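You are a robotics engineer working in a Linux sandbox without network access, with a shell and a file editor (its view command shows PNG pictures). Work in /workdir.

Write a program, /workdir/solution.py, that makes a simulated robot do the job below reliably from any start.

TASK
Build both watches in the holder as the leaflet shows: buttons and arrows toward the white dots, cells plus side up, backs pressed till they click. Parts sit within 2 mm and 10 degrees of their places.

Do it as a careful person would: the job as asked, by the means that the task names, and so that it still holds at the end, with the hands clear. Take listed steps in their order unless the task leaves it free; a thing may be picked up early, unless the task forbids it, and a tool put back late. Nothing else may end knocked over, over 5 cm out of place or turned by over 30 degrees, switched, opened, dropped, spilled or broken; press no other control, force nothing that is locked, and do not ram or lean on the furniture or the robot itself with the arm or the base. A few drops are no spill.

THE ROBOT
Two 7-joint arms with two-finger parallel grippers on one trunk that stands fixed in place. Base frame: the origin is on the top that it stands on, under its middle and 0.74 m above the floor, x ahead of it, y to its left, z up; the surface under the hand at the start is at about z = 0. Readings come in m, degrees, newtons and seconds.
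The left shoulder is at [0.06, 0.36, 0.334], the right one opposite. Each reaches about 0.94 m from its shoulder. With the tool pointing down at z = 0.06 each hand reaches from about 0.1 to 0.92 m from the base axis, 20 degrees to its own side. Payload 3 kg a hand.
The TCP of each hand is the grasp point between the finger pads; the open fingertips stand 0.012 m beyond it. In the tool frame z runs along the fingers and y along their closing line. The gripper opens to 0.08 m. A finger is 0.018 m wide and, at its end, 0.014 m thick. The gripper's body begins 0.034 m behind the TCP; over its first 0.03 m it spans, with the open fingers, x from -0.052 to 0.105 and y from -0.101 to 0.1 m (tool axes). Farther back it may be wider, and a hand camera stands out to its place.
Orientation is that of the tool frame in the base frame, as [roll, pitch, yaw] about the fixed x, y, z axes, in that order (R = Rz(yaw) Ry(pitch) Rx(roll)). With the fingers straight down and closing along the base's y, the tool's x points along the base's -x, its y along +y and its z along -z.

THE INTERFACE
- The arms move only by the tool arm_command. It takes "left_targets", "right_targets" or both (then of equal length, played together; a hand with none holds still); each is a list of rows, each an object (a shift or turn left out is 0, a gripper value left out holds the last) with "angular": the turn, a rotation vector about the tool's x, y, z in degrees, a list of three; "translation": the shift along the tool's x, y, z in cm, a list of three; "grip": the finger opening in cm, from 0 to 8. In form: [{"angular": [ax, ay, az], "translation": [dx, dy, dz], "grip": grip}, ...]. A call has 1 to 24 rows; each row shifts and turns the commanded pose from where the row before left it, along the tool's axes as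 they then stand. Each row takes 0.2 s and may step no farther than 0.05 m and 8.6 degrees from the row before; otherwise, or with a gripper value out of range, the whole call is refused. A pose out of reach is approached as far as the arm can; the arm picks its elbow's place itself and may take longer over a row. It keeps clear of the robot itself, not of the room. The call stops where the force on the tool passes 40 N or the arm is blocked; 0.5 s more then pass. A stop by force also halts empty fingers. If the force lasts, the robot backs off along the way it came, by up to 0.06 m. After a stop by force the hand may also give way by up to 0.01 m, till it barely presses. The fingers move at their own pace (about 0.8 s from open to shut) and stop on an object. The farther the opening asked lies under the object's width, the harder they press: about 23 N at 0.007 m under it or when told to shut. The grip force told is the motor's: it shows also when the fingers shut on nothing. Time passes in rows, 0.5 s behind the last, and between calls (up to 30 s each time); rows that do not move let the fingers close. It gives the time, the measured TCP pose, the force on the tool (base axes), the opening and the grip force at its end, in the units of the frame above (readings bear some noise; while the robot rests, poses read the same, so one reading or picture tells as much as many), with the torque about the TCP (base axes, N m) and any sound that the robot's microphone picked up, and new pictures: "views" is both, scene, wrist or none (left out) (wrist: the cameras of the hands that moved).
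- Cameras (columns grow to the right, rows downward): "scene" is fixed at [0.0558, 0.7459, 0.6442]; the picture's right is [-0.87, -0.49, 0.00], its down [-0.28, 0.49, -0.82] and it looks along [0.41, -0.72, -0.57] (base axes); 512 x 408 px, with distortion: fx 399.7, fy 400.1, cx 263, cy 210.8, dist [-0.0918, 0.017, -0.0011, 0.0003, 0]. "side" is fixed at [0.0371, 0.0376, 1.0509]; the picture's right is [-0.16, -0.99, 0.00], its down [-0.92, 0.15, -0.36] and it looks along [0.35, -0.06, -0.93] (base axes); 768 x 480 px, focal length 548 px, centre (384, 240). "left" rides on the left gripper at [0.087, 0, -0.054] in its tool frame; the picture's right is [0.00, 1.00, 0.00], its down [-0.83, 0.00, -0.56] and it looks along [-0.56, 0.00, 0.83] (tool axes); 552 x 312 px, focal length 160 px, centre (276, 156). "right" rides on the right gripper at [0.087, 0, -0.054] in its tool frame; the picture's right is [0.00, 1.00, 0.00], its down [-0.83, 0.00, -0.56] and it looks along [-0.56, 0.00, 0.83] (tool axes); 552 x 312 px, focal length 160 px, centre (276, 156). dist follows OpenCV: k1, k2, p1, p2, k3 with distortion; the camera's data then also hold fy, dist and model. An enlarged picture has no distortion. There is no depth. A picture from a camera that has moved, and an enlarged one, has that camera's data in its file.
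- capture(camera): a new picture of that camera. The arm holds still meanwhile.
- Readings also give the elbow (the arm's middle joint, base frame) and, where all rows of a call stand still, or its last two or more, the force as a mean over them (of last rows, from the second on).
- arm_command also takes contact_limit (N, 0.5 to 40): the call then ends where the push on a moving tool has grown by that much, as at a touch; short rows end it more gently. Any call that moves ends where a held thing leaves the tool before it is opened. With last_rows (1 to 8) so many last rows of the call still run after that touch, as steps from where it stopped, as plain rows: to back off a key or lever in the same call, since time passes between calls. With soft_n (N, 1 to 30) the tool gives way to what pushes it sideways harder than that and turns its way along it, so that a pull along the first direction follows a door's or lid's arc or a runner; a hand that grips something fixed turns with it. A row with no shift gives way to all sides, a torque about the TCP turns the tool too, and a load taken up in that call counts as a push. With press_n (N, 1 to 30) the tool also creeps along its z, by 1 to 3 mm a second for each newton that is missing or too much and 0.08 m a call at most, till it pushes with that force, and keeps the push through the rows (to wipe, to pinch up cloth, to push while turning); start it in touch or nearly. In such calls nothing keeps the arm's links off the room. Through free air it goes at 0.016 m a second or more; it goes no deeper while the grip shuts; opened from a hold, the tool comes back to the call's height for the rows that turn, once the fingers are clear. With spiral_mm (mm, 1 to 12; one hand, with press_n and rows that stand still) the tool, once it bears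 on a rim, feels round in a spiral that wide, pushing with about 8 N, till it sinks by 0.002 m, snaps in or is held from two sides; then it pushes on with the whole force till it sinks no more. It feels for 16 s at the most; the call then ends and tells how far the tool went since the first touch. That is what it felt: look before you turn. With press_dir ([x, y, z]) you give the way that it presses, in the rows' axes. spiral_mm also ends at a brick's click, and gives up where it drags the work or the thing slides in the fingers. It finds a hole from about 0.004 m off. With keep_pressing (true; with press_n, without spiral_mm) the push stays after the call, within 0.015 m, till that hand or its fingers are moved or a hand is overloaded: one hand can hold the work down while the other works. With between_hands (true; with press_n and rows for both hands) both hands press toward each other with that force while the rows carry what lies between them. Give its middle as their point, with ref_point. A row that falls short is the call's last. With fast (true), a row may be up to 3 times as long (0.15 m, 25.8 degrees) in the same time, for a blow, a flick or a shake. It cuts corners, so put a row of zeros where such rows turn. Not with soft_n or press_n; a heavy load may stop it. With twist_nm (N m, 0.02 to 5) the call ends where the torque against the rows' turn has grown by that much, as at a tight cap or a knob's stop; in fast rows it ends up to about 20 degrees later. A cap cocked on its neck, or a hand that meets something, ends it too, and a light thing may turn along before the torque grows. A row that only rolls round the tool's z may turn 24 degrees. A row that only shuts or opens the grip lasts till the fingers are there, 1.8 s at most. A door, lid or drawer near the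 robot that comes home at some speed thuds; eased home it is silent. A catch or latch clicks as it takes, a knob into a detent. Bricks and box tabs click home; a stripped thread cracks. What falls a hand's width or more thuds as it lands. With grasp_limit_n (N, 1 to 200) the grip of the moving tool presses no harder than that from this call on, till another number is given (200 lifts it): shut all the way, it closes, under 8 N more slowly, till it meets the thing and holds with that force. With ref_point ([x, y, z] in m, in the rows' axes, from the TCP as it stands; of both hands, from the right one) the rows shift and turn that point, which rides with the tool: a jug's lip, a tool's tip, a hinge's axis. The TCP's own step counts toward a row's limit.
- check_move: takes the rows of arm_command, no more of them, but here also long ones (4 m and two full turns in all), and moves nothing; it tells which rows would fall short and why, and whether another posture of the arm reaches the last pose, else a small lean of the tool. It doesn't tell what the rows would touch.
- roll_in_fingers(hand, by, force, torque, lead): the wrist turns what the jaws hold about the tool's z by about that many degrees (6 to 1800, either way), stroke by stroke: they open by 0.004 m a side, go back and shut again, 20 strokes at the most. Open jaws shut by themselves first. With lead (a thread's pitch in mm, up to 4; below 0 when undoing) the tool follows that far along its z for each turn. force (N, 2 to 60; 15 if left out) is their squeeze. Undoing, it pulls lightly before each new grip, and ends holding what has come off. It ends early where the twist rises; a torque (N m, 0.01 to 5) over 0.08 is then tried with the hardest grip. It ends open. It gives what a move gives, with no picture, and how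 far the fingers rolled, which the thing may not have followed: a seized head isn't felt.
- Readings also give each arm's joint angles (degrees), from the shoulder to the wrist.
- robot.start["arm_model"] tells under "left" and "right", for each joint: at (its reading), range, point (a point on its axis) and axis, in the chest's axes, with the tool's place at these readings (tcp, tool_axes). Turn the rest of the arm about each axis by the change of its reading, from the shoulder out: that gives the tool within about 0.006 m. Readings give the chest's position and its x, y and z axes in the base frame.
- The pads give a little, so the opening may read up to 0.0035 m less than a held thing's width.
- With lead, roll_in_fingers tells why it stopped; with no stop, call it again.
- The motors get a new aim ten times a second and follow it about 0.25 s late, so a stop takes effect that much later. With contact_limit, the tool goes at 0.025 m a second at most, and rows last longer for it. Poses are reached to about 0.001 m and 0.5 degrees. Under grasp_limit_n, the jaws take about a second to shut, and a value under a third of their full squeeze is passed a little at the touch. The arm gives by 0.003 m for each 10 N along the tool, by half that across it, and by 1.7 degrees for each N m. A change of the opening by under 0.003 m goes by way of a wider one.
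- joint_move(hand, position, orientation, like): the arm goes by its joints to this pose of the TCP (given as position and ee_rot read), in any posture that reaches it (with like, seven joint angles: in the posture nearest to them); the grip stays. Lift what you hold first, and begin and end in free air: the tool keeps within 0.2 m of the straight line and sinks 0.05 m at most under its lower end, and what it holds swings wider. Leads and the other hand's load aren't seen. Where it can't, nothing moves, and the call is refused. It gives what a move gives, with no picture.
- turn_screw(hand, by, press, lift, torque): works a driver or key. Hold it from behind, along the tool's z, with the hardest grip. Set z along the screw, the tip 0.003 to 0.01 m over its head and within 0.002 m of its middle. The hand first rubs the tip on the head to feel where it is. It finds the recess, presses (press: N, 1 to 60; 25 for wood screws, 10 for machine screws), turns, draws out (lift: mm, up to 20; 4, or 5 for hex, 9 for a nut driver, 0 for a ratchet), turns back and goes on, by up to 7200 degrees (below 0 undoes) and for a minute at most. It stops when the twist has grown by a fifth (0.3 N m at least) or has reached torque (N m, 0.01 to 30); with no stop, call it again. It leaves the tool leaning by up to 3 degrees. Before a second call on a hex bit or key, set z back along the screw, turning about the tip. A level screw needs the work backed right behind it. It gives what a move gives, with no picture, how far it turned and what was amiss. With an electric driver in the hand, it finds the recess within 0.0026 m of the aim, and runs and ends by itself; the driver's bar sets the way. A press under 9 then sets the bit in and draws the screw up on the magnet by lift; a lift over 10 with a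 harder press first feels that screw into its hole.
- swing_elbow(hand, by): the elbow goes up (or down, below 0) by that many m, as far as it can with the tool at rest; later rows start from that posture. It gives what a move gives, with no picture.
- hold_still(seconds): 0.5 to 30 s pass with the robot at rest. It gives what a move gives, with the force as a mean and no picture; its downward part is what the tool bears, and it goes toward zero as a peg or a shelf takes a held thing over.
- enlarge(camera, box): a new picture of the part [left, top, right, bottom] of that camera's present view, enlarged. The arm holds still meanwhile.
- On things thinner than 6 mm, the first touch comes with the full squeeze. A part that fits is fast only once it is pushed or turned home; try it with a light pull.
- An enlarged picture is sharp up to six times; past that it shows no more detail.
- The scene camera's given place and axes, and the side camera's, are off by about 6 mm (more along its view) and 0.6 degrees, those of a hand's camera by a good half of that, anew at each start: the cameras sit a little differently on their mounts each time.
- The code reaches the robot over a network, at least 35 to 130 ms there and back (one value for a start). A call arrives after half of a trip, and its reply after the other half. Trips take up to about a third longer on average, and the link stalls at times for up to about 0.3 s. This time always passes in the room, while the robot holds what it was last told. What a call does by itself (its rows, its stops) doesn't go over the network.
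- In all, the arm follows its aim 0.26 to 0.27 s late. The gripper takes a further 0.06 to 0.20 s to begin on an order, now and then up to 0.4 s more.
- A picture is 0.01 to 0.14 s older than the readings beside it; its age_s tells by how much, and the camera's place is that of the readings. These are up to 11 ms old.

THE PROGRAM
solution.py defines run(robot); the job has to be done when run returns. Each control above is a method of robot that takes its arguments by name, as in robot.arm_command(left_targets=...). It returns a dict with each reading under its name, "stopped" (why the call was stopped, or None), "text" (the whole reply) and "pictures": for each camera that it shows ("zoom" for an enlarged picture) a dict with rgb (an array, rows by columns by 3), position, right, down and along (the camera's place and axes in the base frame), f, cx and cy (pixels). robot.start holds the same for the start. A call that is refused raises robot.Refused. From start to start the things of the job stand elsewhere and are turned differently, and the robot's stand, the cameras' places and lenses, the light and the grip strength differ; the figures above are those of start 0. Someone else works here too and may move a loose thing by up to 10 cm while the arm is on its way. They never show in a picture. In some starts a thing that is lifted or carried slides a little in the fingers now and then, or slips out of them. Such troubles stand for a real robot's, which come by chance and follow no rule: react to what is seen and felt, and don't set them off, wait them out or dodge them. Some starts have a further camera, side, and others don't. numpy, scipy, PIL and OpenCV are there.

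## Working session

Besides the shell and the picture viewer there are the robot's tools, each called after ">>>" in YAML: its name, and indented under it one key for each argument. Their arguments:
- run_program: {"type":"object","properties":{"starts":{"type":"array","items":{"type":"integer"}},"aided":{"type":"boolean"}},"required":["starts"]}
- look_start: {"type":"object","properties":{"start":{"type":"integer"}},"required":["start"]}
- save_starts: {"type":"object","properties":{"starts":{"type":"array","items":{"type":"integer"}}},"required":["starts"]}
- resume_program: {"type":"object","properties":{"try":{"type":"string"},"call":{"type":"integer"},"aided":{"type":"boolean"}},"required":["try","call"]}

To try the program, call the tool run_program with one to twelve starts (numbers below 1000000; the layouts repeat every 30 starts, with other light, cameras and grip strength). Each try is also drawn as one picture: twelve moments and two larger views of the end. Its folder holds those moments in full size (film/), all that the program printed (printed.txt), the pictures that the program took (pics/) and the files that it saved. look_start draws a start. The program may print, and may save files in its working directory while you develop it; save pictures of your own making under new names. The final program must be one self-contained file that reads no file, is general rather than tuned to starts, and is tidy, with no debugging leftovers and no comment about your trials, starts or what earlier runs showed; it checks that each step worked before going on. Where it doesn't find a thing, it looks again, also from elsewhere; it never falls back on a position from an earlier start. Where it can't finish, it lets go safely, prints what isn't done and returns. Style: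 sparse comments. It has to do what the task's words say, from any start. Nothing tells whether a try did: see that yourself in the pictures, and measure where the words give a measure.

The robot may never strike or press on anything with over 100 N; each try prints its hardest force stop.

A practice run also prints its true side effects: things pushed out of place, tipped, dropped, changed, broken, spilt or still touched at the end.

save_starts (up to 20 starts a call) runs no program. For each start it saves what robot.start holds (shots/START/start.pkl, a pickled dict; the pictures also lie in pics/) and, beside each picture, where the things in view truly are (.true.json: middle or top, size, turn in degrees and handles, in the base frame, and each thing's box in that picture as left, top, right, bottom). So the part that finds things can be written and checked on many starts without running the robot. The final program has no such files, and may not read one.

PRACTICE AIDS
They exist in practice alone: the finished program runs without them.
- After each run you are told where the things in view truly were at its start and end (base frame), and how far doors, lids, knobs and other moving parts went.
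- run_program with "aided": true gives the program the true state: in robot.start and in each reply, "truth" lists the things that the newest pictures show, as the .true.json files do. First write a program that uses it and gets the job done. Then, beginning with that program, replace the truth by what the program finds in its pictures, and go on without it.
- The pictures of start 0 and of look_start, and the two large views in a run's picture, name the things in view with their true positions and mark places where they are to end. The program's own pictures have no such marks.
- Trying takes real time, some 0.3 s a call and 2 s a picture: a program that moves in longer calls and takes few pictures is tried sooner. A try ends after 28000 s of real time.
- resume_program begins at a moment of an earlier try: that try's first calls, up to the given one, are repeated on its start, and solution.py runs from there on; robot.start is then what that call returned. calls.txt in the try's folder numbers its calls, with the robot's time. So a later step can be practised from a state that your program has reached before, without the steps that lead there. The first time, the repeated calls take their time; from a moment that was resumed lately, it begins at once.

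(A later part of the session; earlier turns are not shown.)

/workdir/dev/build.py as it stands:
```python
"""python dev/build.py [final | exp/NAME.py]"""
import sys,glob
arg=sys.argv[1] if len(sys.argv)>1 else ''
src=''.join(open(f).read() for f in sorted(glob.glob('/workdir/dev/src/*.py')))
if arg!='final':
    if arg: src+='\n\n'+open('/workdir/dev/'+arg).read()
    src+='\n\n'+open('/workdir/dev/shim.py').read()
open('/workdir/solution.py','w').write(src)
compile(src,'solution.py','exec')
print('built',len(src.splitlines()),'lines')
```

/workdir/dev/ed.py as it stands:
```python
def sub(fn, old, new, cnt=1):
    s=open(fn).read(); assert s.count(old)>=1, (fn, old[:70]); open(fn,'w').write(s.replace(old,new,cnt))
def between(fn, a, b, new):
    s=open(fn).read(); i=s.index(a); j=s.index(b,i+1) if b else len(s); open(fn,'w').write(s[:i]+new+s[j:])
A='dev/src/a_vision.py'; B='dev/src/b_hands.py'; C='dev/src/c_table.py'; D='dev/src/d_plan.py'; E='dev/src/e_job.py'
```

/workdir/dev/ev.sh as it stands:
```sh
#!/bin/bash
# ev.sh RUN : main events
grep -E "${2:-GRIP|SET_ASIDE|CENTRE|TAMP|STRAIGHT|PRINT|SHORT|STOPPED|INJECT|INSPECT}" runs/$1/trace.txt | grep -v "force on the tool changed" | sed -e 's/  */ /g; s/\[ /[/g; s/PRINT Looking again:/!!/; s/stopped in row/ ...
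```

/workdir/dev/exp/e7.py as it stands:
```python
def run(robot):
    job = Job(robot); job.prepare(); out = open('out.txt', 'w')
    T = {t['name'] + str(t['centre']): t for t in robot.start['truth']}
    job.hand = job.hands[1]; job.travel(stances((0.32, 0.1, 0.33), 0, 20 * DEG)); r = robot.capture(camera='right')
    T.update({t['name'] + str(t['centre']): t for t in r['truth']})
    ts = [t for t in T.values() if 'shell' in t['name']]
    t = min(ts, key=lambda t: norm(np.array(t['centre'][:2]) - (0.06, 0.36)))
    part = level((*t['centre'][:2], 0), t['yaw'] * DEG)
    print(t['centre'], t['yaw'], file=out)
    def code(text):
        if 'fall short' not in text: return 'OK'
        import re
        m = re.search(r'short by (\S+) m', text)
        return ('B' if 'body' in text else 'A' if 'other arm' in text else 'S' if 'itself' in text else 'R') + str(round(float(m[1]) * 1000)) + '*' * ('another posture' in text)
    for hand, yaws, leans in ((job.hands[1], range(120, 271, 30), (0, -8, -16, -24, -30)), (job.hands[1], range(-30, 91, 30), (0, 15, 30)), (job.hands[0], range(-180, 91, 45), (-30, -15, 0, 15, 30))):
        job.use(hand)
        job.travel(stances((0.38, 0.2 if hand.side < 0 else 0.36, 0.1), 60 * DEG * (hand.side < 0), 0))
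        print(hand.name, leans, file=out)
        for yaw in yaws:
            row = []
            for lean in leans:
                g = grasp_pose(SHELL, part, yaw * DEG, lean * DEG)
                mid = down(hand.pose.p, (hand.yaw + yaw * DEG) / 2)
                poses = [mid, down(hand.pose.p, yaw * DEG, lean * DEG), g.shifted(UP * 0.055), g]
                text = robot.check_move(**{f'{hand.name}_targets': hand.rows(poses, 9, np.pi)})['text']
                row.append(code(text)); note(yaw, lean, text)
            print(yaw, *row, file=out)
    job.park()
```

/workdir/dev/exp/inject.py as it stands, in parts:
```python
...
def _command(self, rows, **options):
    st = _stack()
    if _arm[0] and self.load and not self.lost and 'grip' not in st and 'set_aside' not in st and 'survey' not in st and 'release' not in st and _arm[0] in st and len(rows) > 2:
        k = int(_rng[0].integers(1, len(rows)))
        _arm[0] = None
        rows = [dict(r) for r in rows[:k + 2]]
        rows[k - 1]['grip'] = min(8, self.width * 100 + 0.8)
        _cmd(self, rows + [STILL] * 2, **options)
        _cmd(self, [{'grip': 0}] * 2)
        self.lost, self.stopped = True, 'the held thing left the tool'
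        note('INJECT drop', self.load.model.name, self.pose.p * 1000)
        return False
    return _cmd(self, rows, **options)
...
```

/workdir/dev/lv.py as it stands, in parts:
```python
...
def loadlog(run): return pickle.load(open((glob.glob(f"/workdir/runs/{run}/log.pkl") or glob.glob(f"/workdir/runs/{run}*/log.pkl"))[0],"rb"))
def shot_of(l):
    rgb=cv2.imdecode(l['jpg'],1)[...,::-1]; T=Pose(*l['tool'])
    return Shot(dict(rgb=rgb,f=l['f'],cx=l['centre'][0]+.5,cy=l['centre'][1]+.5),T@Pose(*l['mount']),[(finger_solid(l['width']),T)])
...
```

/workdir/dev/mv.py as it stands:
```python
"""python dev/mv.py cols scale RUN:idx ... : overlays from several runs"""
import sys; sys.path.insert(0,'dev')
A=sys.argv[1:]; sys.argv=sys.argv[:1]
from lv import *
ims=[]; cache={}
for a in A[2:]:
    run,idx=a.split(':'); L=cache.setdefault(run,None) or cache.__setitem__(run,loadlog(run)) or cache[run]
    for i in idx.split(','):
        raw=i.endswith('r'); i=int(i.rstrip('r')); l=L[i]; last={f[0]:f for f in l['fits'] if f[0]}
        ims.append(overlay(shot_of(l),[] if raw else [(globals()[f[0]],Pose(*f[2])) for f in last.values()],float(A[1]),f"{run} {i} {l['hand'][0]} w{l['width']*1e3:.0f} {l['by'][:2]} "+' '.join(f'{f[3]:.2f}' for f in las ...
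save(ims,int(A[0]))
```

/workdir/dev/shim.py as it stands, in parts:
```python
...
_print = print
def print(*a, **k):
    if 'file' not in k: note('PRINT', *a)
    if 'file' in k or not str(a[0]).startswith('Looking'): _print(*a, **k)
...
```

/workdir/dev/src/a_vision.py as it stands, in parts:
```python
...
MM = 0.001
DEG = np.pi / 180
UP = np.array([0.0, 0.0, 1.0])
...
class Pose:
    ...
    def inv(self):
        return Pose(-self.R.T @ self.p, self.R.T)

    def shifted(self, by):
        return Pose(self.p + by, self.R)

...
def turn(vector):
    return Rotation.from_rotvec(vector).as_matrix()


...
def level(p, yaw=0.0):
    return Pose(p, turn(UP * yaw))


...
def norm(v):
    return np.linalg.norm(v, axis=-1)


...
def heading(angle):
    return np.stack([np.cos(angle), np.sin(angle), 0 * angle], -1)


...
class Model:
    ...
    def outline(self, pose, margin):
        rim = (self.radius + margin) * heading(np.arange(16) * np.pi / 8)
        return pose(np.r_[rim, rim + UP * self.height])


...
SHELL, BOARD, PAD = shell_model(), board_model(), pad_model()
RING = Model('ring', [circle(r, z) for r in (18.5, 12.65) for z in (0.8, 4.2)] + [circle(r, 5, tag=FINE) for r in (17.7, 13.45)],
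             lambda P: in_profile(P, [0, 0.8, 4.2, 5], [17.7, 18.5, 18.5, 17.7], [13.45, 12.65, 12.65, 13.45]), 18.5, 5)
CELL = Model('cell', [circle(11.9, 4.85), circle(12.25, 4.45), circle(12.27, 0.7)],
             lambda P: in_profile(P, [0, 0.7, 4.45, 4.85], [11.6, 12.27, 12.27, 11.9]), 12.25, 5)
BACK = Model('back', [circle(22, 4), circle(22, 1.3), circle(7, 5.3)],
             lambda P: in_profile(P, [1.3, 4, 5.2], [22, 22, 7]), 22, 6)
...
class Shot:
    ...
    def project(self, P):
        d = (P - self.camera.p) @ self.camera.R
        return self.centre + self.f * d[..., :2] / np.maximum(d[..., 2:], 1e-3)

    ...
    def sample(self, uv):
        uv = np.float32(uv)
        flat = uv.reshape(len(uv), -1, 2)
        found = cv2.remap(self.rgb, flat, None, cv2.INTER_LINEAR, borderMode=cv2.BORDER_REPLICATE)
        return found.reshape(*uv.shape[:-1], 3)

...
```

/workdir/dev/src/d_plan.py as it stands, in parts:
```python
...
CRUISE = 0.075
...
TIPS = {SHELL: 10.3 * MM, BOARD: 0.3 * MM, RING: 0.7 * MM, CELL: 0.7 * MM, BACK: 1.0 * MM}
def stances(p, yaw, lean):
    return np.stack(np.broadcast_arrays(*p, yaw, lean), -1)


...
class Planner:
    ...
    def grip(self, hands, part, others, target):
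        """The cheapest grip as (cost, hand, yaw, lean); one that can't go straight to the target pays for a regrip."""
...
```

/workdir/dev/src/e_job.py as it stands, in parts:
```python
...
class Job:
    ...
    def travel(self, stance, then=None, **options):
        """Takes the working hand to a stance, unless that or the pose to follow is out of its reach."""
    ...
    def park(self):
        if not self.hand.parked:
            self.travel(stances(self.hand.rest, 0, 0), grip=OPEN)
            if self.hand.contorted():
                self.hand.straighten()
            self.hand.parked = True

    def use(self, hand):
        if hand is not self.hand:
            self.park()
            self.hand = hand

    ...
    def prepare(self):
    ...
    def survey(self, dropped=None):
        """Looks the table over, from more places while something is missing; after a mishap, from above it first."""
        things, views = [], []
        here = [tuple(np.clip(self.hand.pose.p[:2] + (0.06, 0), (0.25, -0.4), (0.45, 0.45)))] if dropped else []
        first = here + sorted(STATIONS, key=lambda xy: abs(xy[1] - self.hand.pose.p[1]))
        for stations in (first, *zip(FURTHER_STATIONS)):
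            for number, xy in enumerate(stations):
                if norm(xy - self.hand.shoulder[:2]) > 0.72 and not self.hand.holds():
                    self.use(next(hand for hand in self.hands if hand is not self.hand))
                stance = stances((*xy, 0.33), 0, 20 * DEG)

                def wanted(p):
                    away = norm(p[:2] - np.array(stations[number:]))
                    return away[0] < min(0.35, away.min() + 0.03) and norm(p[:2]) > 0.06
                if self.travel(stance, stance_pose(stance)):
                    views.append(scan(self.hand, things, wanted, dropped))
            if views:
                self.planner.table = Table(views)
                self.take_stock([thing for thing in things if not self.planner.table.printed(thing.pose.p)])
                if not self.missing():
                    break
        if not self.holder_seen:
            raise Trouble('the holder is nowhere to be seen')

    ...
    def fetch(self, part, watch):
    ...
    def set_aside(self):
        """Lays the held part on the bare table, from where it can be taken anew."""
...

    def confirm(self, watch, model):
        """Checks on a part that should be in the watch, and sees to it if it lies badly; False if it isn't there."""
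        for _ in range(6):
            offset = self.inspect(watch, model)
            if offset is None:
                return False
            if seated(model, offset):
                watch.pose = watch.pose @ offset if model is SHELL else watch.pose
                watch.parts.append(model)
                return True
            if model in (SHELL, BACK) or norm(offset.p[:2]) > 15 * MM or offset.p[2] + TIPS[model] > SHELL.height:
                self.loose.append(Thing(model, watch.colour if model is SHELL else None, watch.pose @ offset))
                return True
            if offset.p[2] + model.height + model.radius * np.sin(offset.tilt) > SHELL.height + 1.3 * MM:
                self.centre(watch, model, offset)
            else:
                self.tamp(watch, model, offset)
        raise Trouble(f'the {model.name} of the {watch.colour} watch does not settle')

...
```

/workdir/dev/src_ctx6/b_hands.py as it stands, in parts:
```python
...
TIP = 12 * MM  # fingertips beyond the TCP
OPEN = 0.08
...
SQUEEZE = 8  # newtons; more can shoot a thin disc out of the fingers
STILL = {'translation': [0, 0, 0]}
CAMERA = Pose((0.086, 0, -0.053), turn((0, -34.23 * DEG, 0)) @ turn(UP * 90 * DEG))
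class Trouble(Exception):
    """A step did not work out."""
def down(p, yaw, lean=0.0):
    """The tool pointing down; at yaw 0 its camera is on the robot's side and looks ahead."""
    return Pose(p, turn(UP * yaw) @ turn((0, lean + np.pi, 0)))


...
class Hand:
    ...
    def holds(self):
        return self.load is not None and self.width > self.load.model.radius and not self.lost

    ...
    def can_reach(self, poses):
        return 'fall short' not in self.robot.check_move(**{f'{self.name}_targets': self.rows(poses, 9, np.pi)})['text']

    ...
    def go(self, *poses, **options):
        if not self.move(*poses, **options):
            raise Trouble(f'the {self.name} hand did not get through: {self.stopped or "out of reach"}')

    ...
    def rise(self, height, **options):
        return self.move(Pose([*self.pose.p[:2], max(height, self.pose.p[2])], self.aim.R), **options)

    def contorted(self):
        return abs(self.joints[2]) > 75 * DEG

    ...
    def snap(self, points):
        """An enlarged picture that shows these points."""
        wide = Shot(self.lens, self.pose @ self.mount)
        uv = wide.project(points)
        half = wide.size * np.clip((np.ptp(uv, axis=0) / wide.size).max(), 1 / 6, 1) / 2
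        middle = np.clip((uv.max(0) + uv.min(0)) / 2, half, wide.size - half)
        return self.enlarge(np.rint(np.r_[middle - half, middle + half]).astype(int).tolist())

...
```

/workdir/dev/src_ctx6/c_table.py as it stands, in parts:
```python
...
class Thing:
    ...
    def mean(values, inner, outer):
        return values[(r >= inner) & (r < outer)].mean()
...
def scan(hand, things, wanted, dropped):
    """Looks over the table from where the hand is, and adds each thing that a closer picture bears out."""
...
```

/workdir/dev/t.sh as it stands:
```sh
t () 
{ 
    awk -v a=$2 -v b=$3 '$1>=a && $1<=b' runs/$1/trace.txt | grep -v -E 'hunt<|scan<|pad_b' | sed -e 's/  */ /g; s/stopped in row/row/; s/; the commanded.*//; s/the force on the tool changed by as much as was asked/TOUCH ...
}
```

```bash
cd /workdir && . dev/t.sh; t 022_start33 1472 1496; echo; t 022_start33 1560 1573; grep -E "see<pick" runs/022_start33/trace.txt | awk '($1>1480 && $1<1600) || ($1>640 && $1<720)' | cut -c1-60; grep -E "hunt<see" runs/022_start33/trace.txt | awk '$1>777 && $1<800 {print $3}' | uniq
```

```text
1477.4 c1045 l travel<fetch True [381.3 62.1 75.3] y-40 err [-0.5 1. 0.3] w53.6 F [-0.8 -0.4 -0.4] q [135 -74 -101 141 -88 71 54]
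1482.0 c1047 l pick<_ipick True [380.5 62.2 54.4] y-40 err [-0.9 0.9 0.7] w53.6 F [-0.2 0.4 -0.3]
1482.0 c1048 #433 see<pick back [381.3 61.2 30.8] y0.1 t[-0. 0.2] 0.68 moved [-0. -0. -0.8]
1486.0 c1049 l lower<pick True [382.1 62.2 43.7] y-40 err [0.8 1. -0.1] w53.6 F [0.1 -0.1 0.1]
1487.2 c1050 l lower<pick True [381.3 62. 46.4] y-40 err [-0. 0.8 -0.4] w53.6 F [0.6 0.5 -0.2]
1488.7 c1051 l lower<pick True [381.6 61.5 44. ] y-40 err [0.3 0.3 0.2] w53.6 F [0. 0.2 0.1]
1495.3 c1053 l rise<pick True [380.6 61.1 74.6] y-40 err [-0.8 -0.5 -0.4] w0.2 F [0.5 -0.5 -0.6]
1495.3 c1053 PRINT Looking again: the back has left the fingers.

1560.5 c1114 r pick<_ipick True [349.3 -25.3 53. ] y15 err [0.4 -0. -0.4] w54.5 F [0.1 0.2 0.6]
1560.5 c1115 #473 see<pick back [349.1 -25.6 30.6] y0.0 t[0.3 0.1] 0.69 moved [0.1 -0.4 -0.8]
1564.2 c1116 r lower<pick True [349.6 -24.6 43.6] y15 err [0.5 1. 0. ] w54.5 F [0.4 -0.1 -0.2]
1572.4 c1118 r rise<pick True [350.8 -26.3 75.1] y15 err [0.4 0. 0.1] w21.4 F [-0.3 -0.3 -0.4]
1572.4 c1118 PRINT Looking again: the back has left the fingers.
 644.4 c526   #263 see<pick cell [ 399.2 -117.8    4. ] y-0.
 708.1 c574   #289 see<pick cell [ 399.3 -118.1    3.9] y-0.
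 716.5 c581   #291 see<pick cell [ 399.  -118.1    4. ] y-0.
1482.0 c1048   #433 see<pick back [381.3  61.2  30.8] y0.1 t
1560.5 c1115   #473 see<pick back [349.1 -25.6  30.6] y0.0 t
#318
#319
```

```bash
cd /workdir && python dev/mv.py 3 0.72 022_start33:433r,434r,473r,474r,263r,319r
```

```text
(no output)
```

View /workdir/view/a.png

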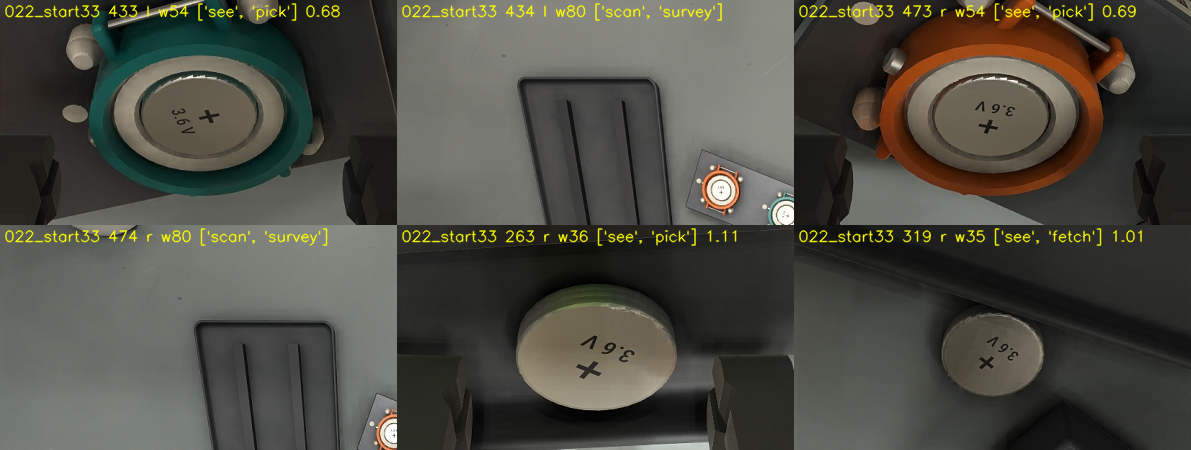

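```bash
cd /workdir
sed -i 's/rows = \[dict(r) for r in rows\[:k + 2\]\]/rows = [dict(r) for r in rows[:min(k + 2, 22)]]; k = min(k, len(rows))/' dev/exp/inject.py
cat > dev/window.py <<'EOF'
import sys; sys.path.insert(0,'dev'); R=sys.argv[1:]; sys.argv=sys.argv[:1]
from lv import *
import os
rows=[]
for run in R:
    run=os.path.basename(run); L=loadlog(run)
    for i,l in enumerate(L):
        f=[f for f in l['fits'] if f[0]=='BACK']
        if not f: continue
        f=max(f,key=lambda f:f[3])
        if f[3]<0.6: continue
        shot=shot_of(l); pose=Pose(*f[2]); a=heading(np.arange(24)*np.pi/12)
        inner,outer=(np.log(shot.sample(shot.project(pose(MM*(r*a+5.3*UP)))).mean(-1)+10) for r in (5.5,8.5))
        d=outer-inner
        rows.append((np.median(d),np.median(abs(d)),f[3],run,i,l['by'][0]))
rows.sort()
print(len(rows))
for r in rows[:70]: print('%.2f %.2f sh%.2f %s:%d %s'%r, end=' | ')
EOF
python dev/window.py runs/019_* runs/020_* runs/022_start3[039] | sed 's/_start/s/g'
```

```text
471
-0.04 0.04 sh0.62 022s33:685 see | -0.03 0.21 sh0.66 022s33:595 see | -0.02 0.03 sh0.69 022s33:674 inspect | -0.02 0.03 sh0.72 022s33:730 see | -0.02 0.03 sh0.74 022s33:594 see | -0.02 0.02 sh0.76 022s33:673 inspect | -0.01 0.02 sh0.80 022s33:552 inspect | -0.01 0.03 sh0.70 022s33:684 see | -0.01 0.04 sh0.74 022s33:554 see | -0.01 0.03 sh0.71 022s33:472 see | -0.01 0.02 sh0.77 022s33:514 inspect | -0.00 0.04 sh0.68 022s33:555 see | -0.00 0.03 sh0.71 022s33:731 see | -0.00 0.02 sh0.73 022s33:471 inspect | -0.00 0.02 sh0.69 022s33:473 see | -0.00 0.02 sh0.63 022s33:516 see | -0.00 0.02 sh0.75 022s33:729 inspect | -0.00 0.04 sh0.74 022s33:553 inspect | -0.00 0.02 sh0.74 022s33:432 see | -0.00 0.02 sh0.81 022s33:592 inspect | -0.00 0.03 sh0.68 022s33:634 inspect | -0.00 0.03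 sh0.77 022s33:633 inspect | 0.00 0.03 sh0.66 019s27:101 inspect | 0.00 0.02 sh0.79 022s33:593 inspect | 0.00 0.01 sh0.72 022s33:431 inspect | 0.01 0.02 sh0.71 022s33:515 see | 0.02 0.06 sh0.68 022s33:433 see | 0.86 0.86 sh0.92 020s1:137 see_load | 0.87 0.87 sh0.91 020s1:139 see_load | 0.87 0.87 sh0.92 020s1:138 see_load | 0.88 0.88 sh0.83 020s1:135 see_load | 0.91 0.91 sh0.98 020s16:94 see_load | 0.92 0.92 sh0.98 020s1:147 see_load | 0.92 0.92 sh0.97 020s1:146 see_load | 0.92 0.92 sh0.98 020s1:148 see_load | 0.92 0.92 sh0.92 020s17:160 see_load | 0.93 0.93 sh0.94 020s6:88 see_load | 0.93 0.93 sh0.98 020s0:94 see_load | 0.93 0.93 sh0.97 020s15:88 see_load | 0.93 0.93 sh0.99 020s12:87 see_load | 0.93 0.93 sh0.95 020s15:92 see_load | 0.94 0.94 sh0.98 020s1:145 see_load | 0.94 0.94 sh0.94 020s1:134 see | 0.94 0.94 sh0.96 020s15:91 see_load | 0.94 0.94 sh0.95 020s6:97 see_load | 0.94 0.94 sh0.93 020s6:98 see_load | 0.94 0.94 sh0.98 020s15:90 see_load | 0.94 0.94 sh0.98 019s22:84 see_load | 0.94 0.94 sh0.96 020s16:86 see_load | 0.94 0.94 sh0.97 020s16:87 see_load | 0.94 0.94 sh0.97 019s22:94 see_load | 0.94 0.94 sh0.98 020s15:89 see_load | 0.95 0.95 sh0.93 020s1:136 see_load | 0.95 0.95 sh0.98 019s14:97 see_load | 0.95 0.95 sh0.94 020s6:89 see_load | 0.95 0.95 sh0.99 019s14:94 see_load | 0.95 0.95 sh0.93 020s16:85 see_load | 0.96 0.96 sh0.96 020s6:91 see_load | 0.96 0.96 sh0.96 020s15:98 see_load | 0.96 0.96 sh0.90 020s6:100 see_load | 0.96 0.96 sh0.98 020s2:127 see_load | 0.96 0.96 sh0.92 020s6:99 see_load | 0.96 0.96 sh1.00 020s16:88 see_load | 0.96 0.96 sh0.95 020s7:89 see_load | 0.96 0.96 sh0.98 020s0:86 see_load | 0.96 0.96 sh0.95 020s17:151 see_load | 0.96 0.96 sh0.92 020s17:152 see_load | 0.96 0.96 sh0.92 020s12:88 see_load | 0.97 0.97 sh0.99 020s7:98 see_load | 0.97 0.97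 sh0.98 020s18:88 see_load | 
```

```bash
cd /workdir; cat > dev/exp/h1.py <<'EOF'
def run(robot):
    job = Job(robot)
    for hand in job.hands:
        hand.go(down((*hand.pose.p[:2], hand.rest[2]), 0), down(hand.rest, 0), grip=OPEN)
    for hand in job.hands:
        for x, z in ((0.28, 0.25), (0.36, 0.3), (0.42, 0.36)):
            out = []
            for roll in (-135, -90, -45, 0, 45, 90, 135):
                flat = Pose((x, 0, z), turn((-hand.side * np.pi / 2, 0, 0)) @ down((0, 0, 0), hand.side * roll * DEG).R)
                r = robot.check_move(**{f'{hand.name}_targets': hand.rows([down((x, 0.25 * hand.side, z), hand.side * roll * DEG), flat.shifted((0, 0.1 * hand.side, 0)), flat], 9, np.pi)})['text']
                out.append(f'{roll}:' + ('ok' if 'fall short' not in r else r.split('fall short: ')[1].split(';')[0].replace(' at its end (1 is at the shoulder)', '').replace('row ', '')))
            _print(hand.name, x, z, ' '.join(out))
EOF
python dev/build.py exp/h1.py
```

```text
built 1384 lines
```

>>> run_program:
  starts: [0]
  aided: true

```text
start 0: the program ran to its end; ended at 9 s after 44 calls; force stops 0; side effects: none; picture: runs/023_start0/film.png
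truly, at the start (base frame, m): twin case holder middle [0.314, 0.032, 0.013], turned 43.0 degrees; teal watch shell middle [0.386, 0.271, 0.011], turned -81.0 degrees; green display board middle [0.411, -0.147, 0.014], turned -67.0 degrees; white spacer ring middle [0.345, -0.146, 0.015], turned -92.0 degrees; coin cell middle [0.283, -0.144, 0.015], turned -92.0 degrees; orange watch shell middle [0.317, 0.356, 0.007], turned -90.0 degrees; green display board middle [0.41, -0.215, 0.014], turned -112.0 degrees; white spacer ring middle [0.343, -0.214, 0.015], turned -92.0 degrees; coin cell middle [0.281, -0.212, 0.015], turned -52.0 degrees; steel back cover middle [0.387, 0.204, 0.015], turned -89.0 degrees; steel back cover middle [0.291, 0.203, 0.015], turned -89.0 degrees; watch leaflet middle [0.622, -0.09, 0.133], turned -94.0 degrees
truly, at the end (base frame, m): twin case holder middle [0.314, 0.032, 0.013], turned 43.0 degrees; teal watch shell middle [0.386, 0.271, 0.011], turned -81.0 degrees; green display board middle [0.411, -0.147, 0.014], turned -67.0 degrees; white spacer ring middle [0.345, -0.146, 0.015], turned -92.0 degrees; coin cell middle [0.283, -0.144, 0.015], turned -92.0 degrees; orange watch shell middle [0.317, 0.356, 0.007], turned -90.0 degrees; green display board middle [0.41, -0.215, 0.014], turned -112.0 degrees; white spacer ring middle [0.343, -0.214, 0.015], turned -92.0 degrees; coin cell middle [0.281, -0.212, 0.015], turned -52.0 degrees; steel back cover middle [0.387, 0.204, 0.015], turned -89.0 degrees; steel back cover middle [0.291, 0.203, 0.015], turned -89.0 degrees
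left 0.28 0.25 -135:2, 3 (2: the arm would meet the robot's body -90:2, 3 (2: the arm would meet the robot's body -45:2, 3 (2: the arm would meet the robot's body 0:2, 3 (2: the arm would meet the robot's body 45:2, 3 (2: the arm would meet the robot's body 90:2, 3 (2: the arm would meet the robot's body 135:2, 3 (2: the arm would meet the robot's body
left 0.36 0.3 -135:ok -90:ok -45:ok 0:ok 45:ok 90:ok 135:ok
left 0.42 0.36 -135:ok -90:ok -45:ok 0:ok 45:ok 90:ok 135:ok
right 0.28 0.25 -135:2, 3 (2: the arm would meet the robot's body -90:2, 3 (2: the arm would meet the robot's body -45:2, 3 (2: the arm would meet the robot's body 0:2, 3 (2: the arm would meet the robot's body 45:2, 3 (2: the arm would meet the robot's body 90:2, 3 (2: the arm would meet the robot's body 135:2, 3 (2: the arm would meet the robot's body
right 0.36 0.3 -135:ok -90:ok -45:ok 0:ok 45:ok 90:ok 135:ok
right 0.42 0.36 -135:ok -90:ok -45:ok 0:ok 45:ok 90:ok 135:ok
mishaps 0
sim 6.7 real 23 cpu 0 calls 44 pictures 0
```

```bash
cd /workdir; python - <<'EOF'
import sys; sys.path.insert(0,'dev')
from ed import *
sub(B,'''    def contorted(self):
''','''    def sideways(self, back, roll):
        """The tool level and pointing at the other hand, this far back from where the two meet."""
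        return Pose(MEETING + (0, back * self.side, 0), turn((-self.side * np.pi / 2, 0, 0)) @ down(MEETING, self.side * roll).R)

    def contorted(self):
''')
sub(B,"STILL = {","MEETING = np.array([0.36, 0, 0.3])\nSTILL = {")
sub(E,'''    def confirm(self, watch, model):
''','''    def turn_over(self):
        """Passes the held part to the other hand, which takes it from its other side."""
        giver, load = self.hand, self.hand.load
        taker, model = self.other(), load.model.reverse
        for self.hand, roll in ((taker, np.pi / 2), (giver, 0)):
            self.travel(stances(MEETING + (0, 0.25 * self.hand.side, 0), roll * self.hand.side, 0))
            self.hand.go(self.hand.sideways(0.1, roll), grip=2 * model.radius + 10 * MM if self.hand is taker else None)
        giver.go(giver.sideways(0, 0), step=0.02)
        part = giver.pose @ load.pose @ Pose(UP * model.height, turn((np.pi, 0, 0)))
        grasp = Pose(part(UP * (TIPS[model] - MM)), taker.aim.R) @ Pose((0, 0, -TIP))
        for back in (25, 15, 12, 0):
            taker.go(grasp @ Pose((0, 0, -back * MM)), step=0.02, contact_limit=6)
        taker.load, taker.lost = Thing(model, load.colour, taker.pose.inv() @ part), False
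        taker.grip(0)
        if not taker.holds():
            raise Trouble(f'the {taker.name} hand did not get the {model.name}')
        giver.grip(2 * model.radius + 10 * MM)
        giver.load = None
        for self.hand, roll in ((giver, 0), (taker, np.pi / 2)):
            self.hand.go(self.hand.sideways(0.1, roll), down(MEETING + (0, 0.25 * self.hand.side, 0), roll * self.hand.side))
            if self.hand is giver:
                self.park()

    def confirm(self, watch, model):
''')
sub(E,'''    def use(self, hand):
''','''    def other(self):
        return next(hand for hand in self.hands if hand is not self.hand)

    def use(self, hand):
''')
sub(E,"self.use(next(hand for hand in self.hands if hand is not self.hand))","self.use(self.other())")
EOF
cat > dev/exp/h2.py <<'EOF'
def run(robot):
    job = Job(robot)
    job.prepare(); job.survey(); job.target = job.watches[0]
    for model in (CELL, BOARD, BACK, SHELL):
        model.reverse = model
        part = next(p for p in job.loose if p.model is model)
        job.fetch(part, job.target)
        job.turn_over()
        hand = job.hand
        hand.snap(model.outline(hand.pose @ hand.load.pose, 9 * MM))
        with suppress(Trouble):
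            job.set_aside()
        p = job.loose[-1].pose.p; job.loose[-1].model = RING
        job.travel(stances((*p[:2], 0.04), hand.yaw - 1.2 * hand.side, 0), grip=0.06)
        hand.snap(model.outline(level((*p[:2], 0)), 7 * MM))
        hand.rise(CRUISE)
    job.survey()
    job.park()
EOF
python dev/build.py exp/h2.py
```

```text
built 1421 lines
```

>>> run_program:
  starts: [0,18]
  aided: true

```text
start 0: the program crashed; ended at 55 s after 49 calls; force stops 0; side effects: wt cell is still touched; picture: runs/024_start0/film.png
truly, at the start (base frame, m): twin case holder middle [0.314, 0.032, 0.013], turned 43.0 degrees; teal watch shell middle [0.386, 0.271, 0.011], turned -81.0 degrees; green display board middle [0.411, -0.147, 0.014], turned -67.0 degrees; white spacer ring middle [0.345, -0.146, 0.015], turned -92.0 degrees; coin cell middle [0.283, -0.144, 0.015], turned -92.0 degrees; orange watch shell middle [0.317, 0.356, 0.007], turned -90.0 degrees; green display board middle [0.41, -0.215, 0.014], turned -112.0 degrees; white spacer ring middle [0.343, -0.214, 0.015], turned -92.0 degrees; coin cell middle [0.281, -0.212, 0.015], turned -52.0 degrees; steel back cover middle [0.387, 0.204, 0.015], turned -89.0 degrees; steel back cover middle [0.291, 0.203, 0.015], turned -89.0 degrees; watch leaflet middle [0.622, -0.09, 0.133], turned -94.0 degrees
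truly, at the end (base frame, m): twin case holder middle [0.314, 0.032, 0.013], turned 43.0 degrees; teal watch shell middle [0.386, 0.271, 0.011], turned -81.0 degrees; green display board middle [0.411, -0.147, 0.014], turned -67.0 degrees; white spacer ring middle [0.345, -0.146, 0.015], turned -92.0 degrees; coin cell middle [0.283, -0.144, 0.015], turned -92.0 degrees; orange watch shell middle [0.317, 0.356, 0.007], turned -90.0 degrees; green display board middle [0.41, -0.215, 0.014], turned -112.0 degrees; white spacer ring middle [0.343, -0.214, 0.015], turned -92.0 degrees; coin cell middle [0.281, -0.212, 0.065], turned -52.0 degrees; steel back cover middle [0.387, 0.204, 0.015], turned -89.0 degrees; steel back cover middle [0.291, 0.203, 0.015], turned -89.0 degrees; movement tray middle [0.344, -0.18, 0.006], turned -92.0 degrees; watch leaflet middle [0.622, -0.09, 0.133], turned -94.0 degrees
mishaps 0
sim 55.1 real 68 cpu 10 calls 49 pictures 28
Traceback (most recent call last):
  File "solution.py", line 1417, in run
    try: _run(spy)
         ~~~~^^^^^
  File "solution.py", line 1332, in run
    job.turn_over()
    ~~~~~~~~~~~~~^^
  File "solution.py", line 1146, in turn_over
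    self.travel(stances(MEETING + (0, 0.25 * self.hand.side, 0), roll * self.hand.side, 0))
    ~~~~~~~~~~~^^^^^^^^^^^^^^^^^^^^^^^^^^^^^^^^^^^^^^^^^^^^^^^^^^^^^^^^^^^^^^^^^^^^^^^^^^^^
  File "solution.py", line 893, in travel
    self.hand.go(*poses, **options)
    ~~~~~~~~~~~~^^^^^^^^^^^^^^^^^^^
  File "solution.py", line 470, in go
    raise Trouble(f'the {self.name} hand did not get through: {self.stopped or "out of reach"}')
<run_path>.Trouble: the right hand did not get through: out of reach

start 18: the program crashed; ended at 55 s after 49 calls; force stops 0; side effects: wt cell is still touched; picture: runs/024_start18/film.png
truly, at the start (base frame, m): twin case holder middle [0.267, -0.001, 0.013], turned -14.0 degrees; teal watch shell middle [0.393, 0.109, 0.007], turned 140.0 degrees; green display board middle [0.406, -0.15, 0.014], turned -65.0 degrees; white spacer ring middle [0.34, -0.151, 0.015], turned -90.0 degrees; coin cell middle [0.278, -0.151, 0.015], turned -90.0 degrees; orange watch shell middle [0.436, -0.02, 0.007], turned 128.0 degrees; green display board middle [0.406, -0.218, 0.014], turned -110.0 degrees; white spacer ring middle [0.34, -0.219, 0.015], turned -90.0 degrees; coin cell middle [0.278, -0.219, 0.015], turned -50.0 degrees; steel back cover middle [0.388, 0.209, 0.015], turned -90.0 degrees; steel back cover middle [0.292, 0.209, 0.015], turned -90.0 degrees; watch leaflet middle [0.633, 0.101, 0.133], turned -95.0 degrees; movement tray middle [0.34, -0.185, 0.006], turned -90.0 degrees; case tray middle [0.34, 0.245, 0.006], turned -90.0 degrees
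truly, at the end (base frame, m): twin case holder middle [0.267, -0.001, 0.013], turned -14.0 degrees; teal watch shell middle [0.393, 0.109, 0.007], turned 140.0 degrees; green display board middle [0.406, -0.15, 0.014], turned -65.0 degrees; white spacer ring middle [0.34, -0.151, 0.015], turned -90.0 degrees; coin cell middle [0.278, -0.151, 0.015], turned -90.0 degrees; orange watch shell middle [0.436, -0.02, 0.007], turned 128.0 degrees; green display board middle [0.406, -0.218, 0.014], turned -110.0 degrees; white spacer ring middle [0.34, -0.219, 0.015], turned -90.0 degrees; coin cell middle [0.278, -0.218, 0.065], turned -50.0 degrees; steel back cover middle [0.388, 0.209, 0.015], turned -90.0 degrees; steel back cover middle [0.292, 0.209, 0.015], turned -90.0 degrees; movement tray middle [0.34, -0.185, 0.006], turned -90.0 degrees
mishaps 0
sim 55.0 real 70 cpu 10 calls 49 pictures 28
Traceback (most recent call last):
  File "solution.py", line 1417, in run
    try: _run(spy)
         ~~~~^^^^^
  File "solution.py", line 1332, in run
    job.turn_over()
    ~~~~~~~~~~~~~^^
  File "solution.py", line 1146, in turn_over
    self.travel(stances(MEETING + (0, 0.25 * self.hand.side, 0), roll * self.hand.side, 0))
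    ~~~~~~~~~~~^^^^^^^^^^^^^^^^^^^^^^^^^^^^^^^^^^^^^^^^^^^^^^^^^^^^^^^^^^^^^^^^^^^^^^^^^^^^
  File "solution.py", line 893, in travel
    self.hand.go(*poses, **options)
    ~~~~~~~~~~~~^^^^^^^^^^^^^^^^^^^
  File "solution.py", line 470, in go
    raise Trouble(f'the {self.name} hand did not get through: {self.stopped or "out of reach"}')
<run_path>.Trouble: the right hand did not get through: out of reach
```

```bash
cd /workdir && . dev/t.sh; t 024_start0 40 60 | cut -c1-260; grep SHORT runs/024_start0/trace.txt | cut -c1-400
```

```text
 40.5 c39 l pick<fetch True [280.8 -211.5 33.6] y-5 err [-0.1 0.4 0.4] w33.9 F [-0.2 0.3 0.2]
 40.5 c40 #26 see<pick cell [281.1 -212.2 12. ] y-0.0 t[0.2 -0.2] 1.08 moved [0.2 -0.2 -0.1]
 42.7 c41 l lower<pick True [282.4 -211.4 25.1] y-5 err [1.3 0.8 0.4] w33.9 F [-0.1 -0.3 -0.5]
 43.8 c42 l lower<pick True [280.6 -212.7 27.7] y-5 err [-0.5 -0.5 0. ] w33.9 F [-0.4 0.6 -0.8]
 45.2 c43 l lower<pick True [280.7 -212.4 25.6] y-5 err [-0.4 -0.2 0.9] w33.9 F [0.5 -0.4 0.2]
 46.4 c44 l lower<pick True [282. -212.2 28.7] y-5 err [0.9 -0. 1. ] w33.9 F [0.1 0.8 -0.2]
 47.8 c45 l lower<pick True [280.5 -212.1 24.5] y-5 err [-0.6 0.1 -0.2] w33.9 F [0.6 -0.5 0.5]
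 51.9 c47 l rise<pick True [280.4 -212.2 74.7] y-5 err [-0.2 -0.1 -0.3] w23.4 F [0.5 -0.9 -0.3]
 51.9 c48 #27 see_load<pick cell [281.1 -212.2 62.1] y0.0 t[0.3 -0.3] 1.07 moved [0.1 -0. -0. ]
 55.1 c49 SHORT ['right hand out of reach, approached as far as the arm can: row 12 (row 12: the arm would meet the other arm; short by 0.01
 55.1 c49 r travel<turn_over False [359.6 -265.1 300.4] y-86 err [-0.4 -15.1 0.4] w79.8 F [-0.5 -0.9 0.1] q [-14 -47 30 160 24 65 83]
 55.1 c49 PRINT mishaps 0
 55.1 c49 PRINT sim 55.1 real 68 cpu 10 calls 49 pictures 28
  55.1 c49 SHORT ['right hand out of reach, approached as far as the arm can: row 12 (row 12: the arm would meet the other arm; short by 0.015 m and 4.0 degrees)']
```

```bash
cd /workdir && python - <<'EOF'
import sys; sys.path.insert(0,'dev')
from ed import *
sub(E,"for self.hand, roll in ((taker, np.pi / 2), (giver, 0)):","for self.hand, roll in ((giver, 0), (taker, np.pi / 2)):")
EOF
python dev/build.py exp/h2.py
```

```text
built 1421 lines
```

>>> run_program:
  starts: [18]
  aided: true

```text
start 18: the program ran to its end; ended at 356 s after 230 calls; force stops 0; side effects: none; picture: runs/025_start18/film.png
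truly, at the start (base frame, m): twin case holder middle [0.267, -0.001, 0.013], turned -14.0 degrees; teal watch shell middle [0.393, 0.109, 0.007], turned 140.0 degrees; green display board middle [0.406, -0.15, 0.014], turned -65.0 degrees; white spacer ring middle [0.34, -0.151, 0.015], turned -90.0 degrees; coin cell middle [0.278, -0.151, 0.015], turned -90.0 degrees; orange watch shell middle [0.436, -0.02, 0.007], turned 128.0 degrees; green display board middle [0.406, -0.218, 0.014], turned -110.0 degrees; white spacer ring middle [0.34, -0.219, 0.015], turned -90.0 degrees; coin cell middle [0.278, -0.219, 0.015], turned -50.0 degrees; steel back cover middle [0.388, 0.209, 0.015], turned -90.0 degrees; steel back cover middle [0.292, 0.209, 0.015], turned -90.0 degrees; watch leaflet middle [0.633, 0.101, 0.133], turned -95.0 degrees; movement tray middle [0.34, -0.185, 0.006], turned -90.0 degrees; case tray middle [0.34, 0.245, 0.006], turned -90.0 degrees
truly, at the end (base frame, m): twin case holder middle [0.267, -0.001, 0.013], turned -14.0 degrees; teal watch shell middle [0.393, 0.109, 0.007], turned 140.0 degrees; green display board middle [0.406, -0.15, 0.014], turned -65.0 degrees; white spacer ring middle [0.34, -0.151, 0.015], turned -90.0 degrees; coin cell middle [0.278, -0.151, 0.015], turned -90.0 degrees; orange watch shell middle [0.17, -0.081, 0.007], turned -42.0 degrees; green display board middle [0.299, 0.1, 0.002], turned 75.0 degrees; white spacer ring middle [0.34, -0.219, 0.015], turned -90.0 degrees; coin cell middle [0.431, -0.33, 0.003], turned 55.0 degrees; steel back cover middle [0.361, -0.35, 0.003], turned 55.0 degrees; steel back cover middle [0.292, 0.209, 0.015], turned -90.0 degrees
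mishaps 0
sim 356.0 real 440 cpu 37 calls 230 pictures 90
```

```bash
cd /workdir; python - <<'EOF'
import sys; sys.path.insert(0,'dev'); sys.argv=sys.argv[:1]
from lv import *
L=loadlog('025_start18'); print([(i,l['by'][0]) for i,l in enumerate(L) if l['by'][0] in ('run',) or l['by'][:2]==['see','set_aside']])
print([(i,l['fits'][-1][0],round(l['fits'][-1][3],2),np.rint(l['fits'][-1][2][0]*1e3)[:2].tolist()) for i,l in enumerate(L) if i>55 and l['fits']][:30])
EOF
. dev/t.sh; t 025_start18 50 95 | grep -v '#' | cut -c1-150
```

```text
[(28, 'run'), (29, 'see'), (30, 'run'), (34, 'run'), (35, 'see'), (36, 'run'), (40, 'run'), (41, 'see'), (42, 'run'), (46, 'run'), (47, 'see'), (48, 'run')]
[(56, 'RING', 0.86, [342.0, -219.0]), (57, 'RING', 0.94, [342.0, -151.0]), (58, 'BOARD', 1.0, [408.0, -152.0]), (59, 'CELL', np.float64(1.15), [282.0, -151.0]), (60, 'CELL', np.float64(0.55), [612.0, -52.0]), (61, 'CELL', np.float64(0.96), [435.0, -332.0]), (62, 'CELL', np.float64(0.5), [49.0, -283.0]), (63, 'CELL', np.float64(0.4), [178.0, -79.0]), (68, 'PAD', 0.5, [389.0, 114.0]), (69, 'PAD', 0.18, [292.0, 212.0]), (74, 'SHELL', 0.53, [182.0, -70.0]), (75, 'CELL', np.float64(0.84), [620.0, 78.0]), (84, 'SHELL', 0.61, [168.0, -71.0]), (85, 'CELL', np.float64(0.56), [60.0, 269.0])]
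 50.6 c45 l travel<turn_over True [360. 249.4 299.8] y0 err [0. -0.6 -0.2] w23.3 F [0.1 0.6 0.1] q [15 -40 5 160 4 60 17]
 54.0 c46 l turn_over<run True [360.2 100.3 299.1] y-90 err [0.2 0.3 -0.9] w23.3 F [-0.7 0.6 -0.4]
 57.4 c47 r travel<turn_over True [358.7 -251. 297.5] y-90 err [-1.3 -1. -2.5] w79.9 F [-0.1 -0.1 -1.2] q [-9 -45 28 160 22 64 91]
 60.8 c48 r turn_over<run True [360. -100. 299.9] y-90 err [0. 0. -0.1] w34.3 F [1.3 0.6 -0.5]
 63.0 c49 l turn_over<run True [360. -1. 300.2] y-90 err [0. -1. 0.2] w23.3 F [0. -0.1 0. ]
 66.1 c50 r turn_over<run True [360.3 -45.1 300. ] y-90 err [0.1 0.3 -0. ] w34.3 F [-0.1 -0.7 0.7]
 67.5 c51 r turn_over<run True [360.4 -35.6 300. ] y-90 err [0.2 -0.2 -0. ] w34.3 F [-0.2 -0.8 -0.6]
 68.7 c52 r turn_over<run True [361.1 -32.7 300.9] y-90 err [0.9 -0.3 0.9] w34.3 F [0.3 -0.8 -0.7]
 70.1 c53 r turn_over<run True [359.8 -20.1 301.1] y-90 err [-0.4 0.3 1.1] w34.3 F [-0.8 0.1 -0.7]
 77.7 c56 l turn_over<run True [360.3 250. 300.2] y0 err [0.3 0. 0.2] w34.5 F [1.3 -0.6 -0.2]
 80.3 c57 l travel<park True [354.1 566. 326.7] y-0 err [-0.9 0. -3.3] w79.6 F [0.7 0.8 -0.4] q [-5 -38 -28 151 -18 64 -20]
 84.0 c58 r turn_over<run True [359.6 -249.9 300.1] y-90 err [-0.4 0.1 0.1] w23.7 F [-1. -0.6 0.2]
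 87.5 c61 r travel<set_aside True [430.2 -329.6 73.3] y-75 err [0.2 0.4 -1.7] w23.7 F [0.3 -0.6 -0.6] q [-20 8 22 160 -12 13 88]
 90.5 c62 r set_aside<run True [428.7 -330.3 23.5] y-75 err [-1.3 -0.3 0.8] w23.7 F [0.5 0.3 0.6]
 93.0 c63 STOPPED row 10 (right hand): TOUCH
 93.0 c63 r set_aside<run False [431.1 -329. 12.2] y-75 err [1.1 1. 3.5] w23.7 F [-0.6 0.4 1.3]
```

```bash
cd /workdir && python dev/mv.py 4 0.66 025_start18:28r,34r,40r,46r,29r,35r,41r,47r,30r,36r,42r,48r
```

```text
(no output)
```

View /workdir/view/a.png

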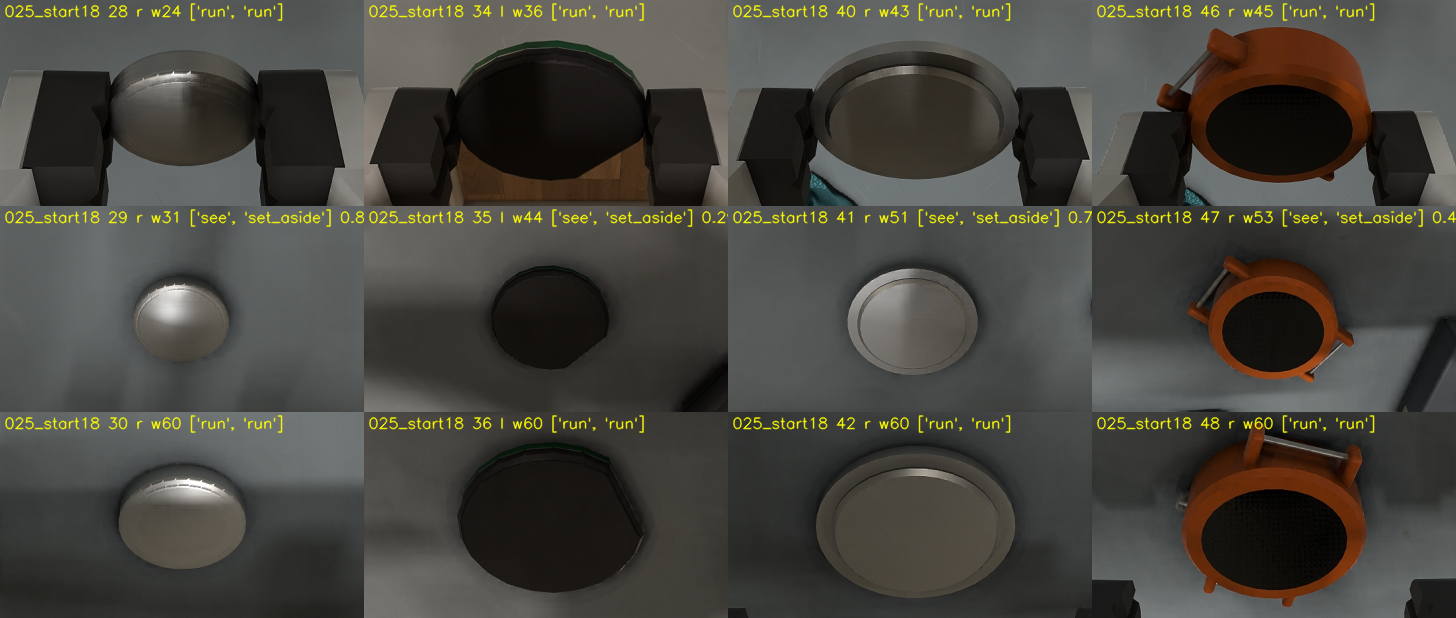

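```bash
cd /workdir && cat > dev/under.py <<'EOF'
import sys; sys.path.insert(0,'dev'); sys.argv=sys.argv[:1]
from lv import *
L=loadlog('025_start18')
out=[]
for name,idx,at,R,H in (('cell',(29,30),(.431,-.33),12.25,5),('board',(35,36),(.299,.1),18.5,4),('cover',(41,42),(.361,-.35),22,6),('shell',(47,48),(.17,-.081),23,14)):
    rs=np.arange(R-6,R+1,0.1); zs=np.arange(-1,H+1.5,0.1); S=np.zeros((len(zs),len(rs)))
    for i in idx:
        l=L[i]; shot=shot_of(l)
        t=min((t for t in l['truth'] if name in t['name']),key=lambda t:norm(np.array(t['centre'][:2])-at))
        c=np.array(t['centre']); yaw=t['yaw']*DEG
        c[:2]-=heading(np.array(yaw))[:2]*{'shell':1.3,'board':-1.15}.get(name,0)*MM
        if i==idx[0]: print(name,c*1e3,t['yaw'],t.get('size'))
        g=cv2.GaussianBlur(np.log(shot.rgb+10),(0,0),1); gy,gx=np.gradient(g,axis=(0,1)); m=np.sqrt((gx**2+gy**2).sum(2)); m=m/(m+0.02)
        a=heading(np.arange(120)*np.pi/60)
        P=np.r_[c[:2],0]+MM*(rs[None,:,None,None]*a+zs[:,None,None,None]*UP)
        uv=np.float32(shot.project(P)); v=cv2.remap(np.float32(m),uv.reshape(-1,120,2),None,cv2.INTER_LINEAR).reshape(len(zs),len(rs),120)
        S+=v.mean(2)/len(idx)
    pk=np.argwhere((S==maximum_filter(S,7))); pk=sorted(pk,key=lambda k:-S[tuple(k)])[:6]
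    print('   ',[f'r{rs[j]:.1f} z{zs[i]:.1f} {S[i,j]:.2f}' for i,j in pk])
EOF
python dev/under.py
```

```text
cell [ 431. -330.    3.] 55.0 [0.024, 0.024, 0.005]
    ['r12.0 z4.3 0.85', 'r13.1 z1.3 0.64', 'r12.8 z0.7 0.62', 'r12.1 z-0.2 0.60', 'r11.7 z-1.0 0.58', 'r10.7 z-1.0 0.55']
board [299.3  101.11   2.  ] 75.0 [0.035, 0.037, 0.004]
    ['r18.3 z3.1 0.82', 'r17.3 z4.2 0.80', 'r18.6 z0.4 0.70', 'r18.2 z-0.4 0.70', 'r15.0 z5.4 0.44', 'r12.5 z3.5 0.42']
cover [ 361. -350.    3.] 55.0 [0.044, 0.044, 0.006]
    ['r21.9 z4.6 0.85', 'r18.6 z5.1 0.77', 'r22.9 z3.6 0.77', 'r17.6 z6.2 0.70', 'r22.0 z1.0 0.64', 'r22.5 z1.8 0.63']
shell [169.03 -80.13   7.  ] -42.0 [0.049, 0.057, 0.014]
    ['r17.8 z13.8 0.91', 'r23.0 z12.4 0.83', 'r22.8 z1.5 0.75', 'r21.7 z13.8 0.75', 'r23.3 z2.2 0.74', 'r23.6 z4.0 0.74']
```

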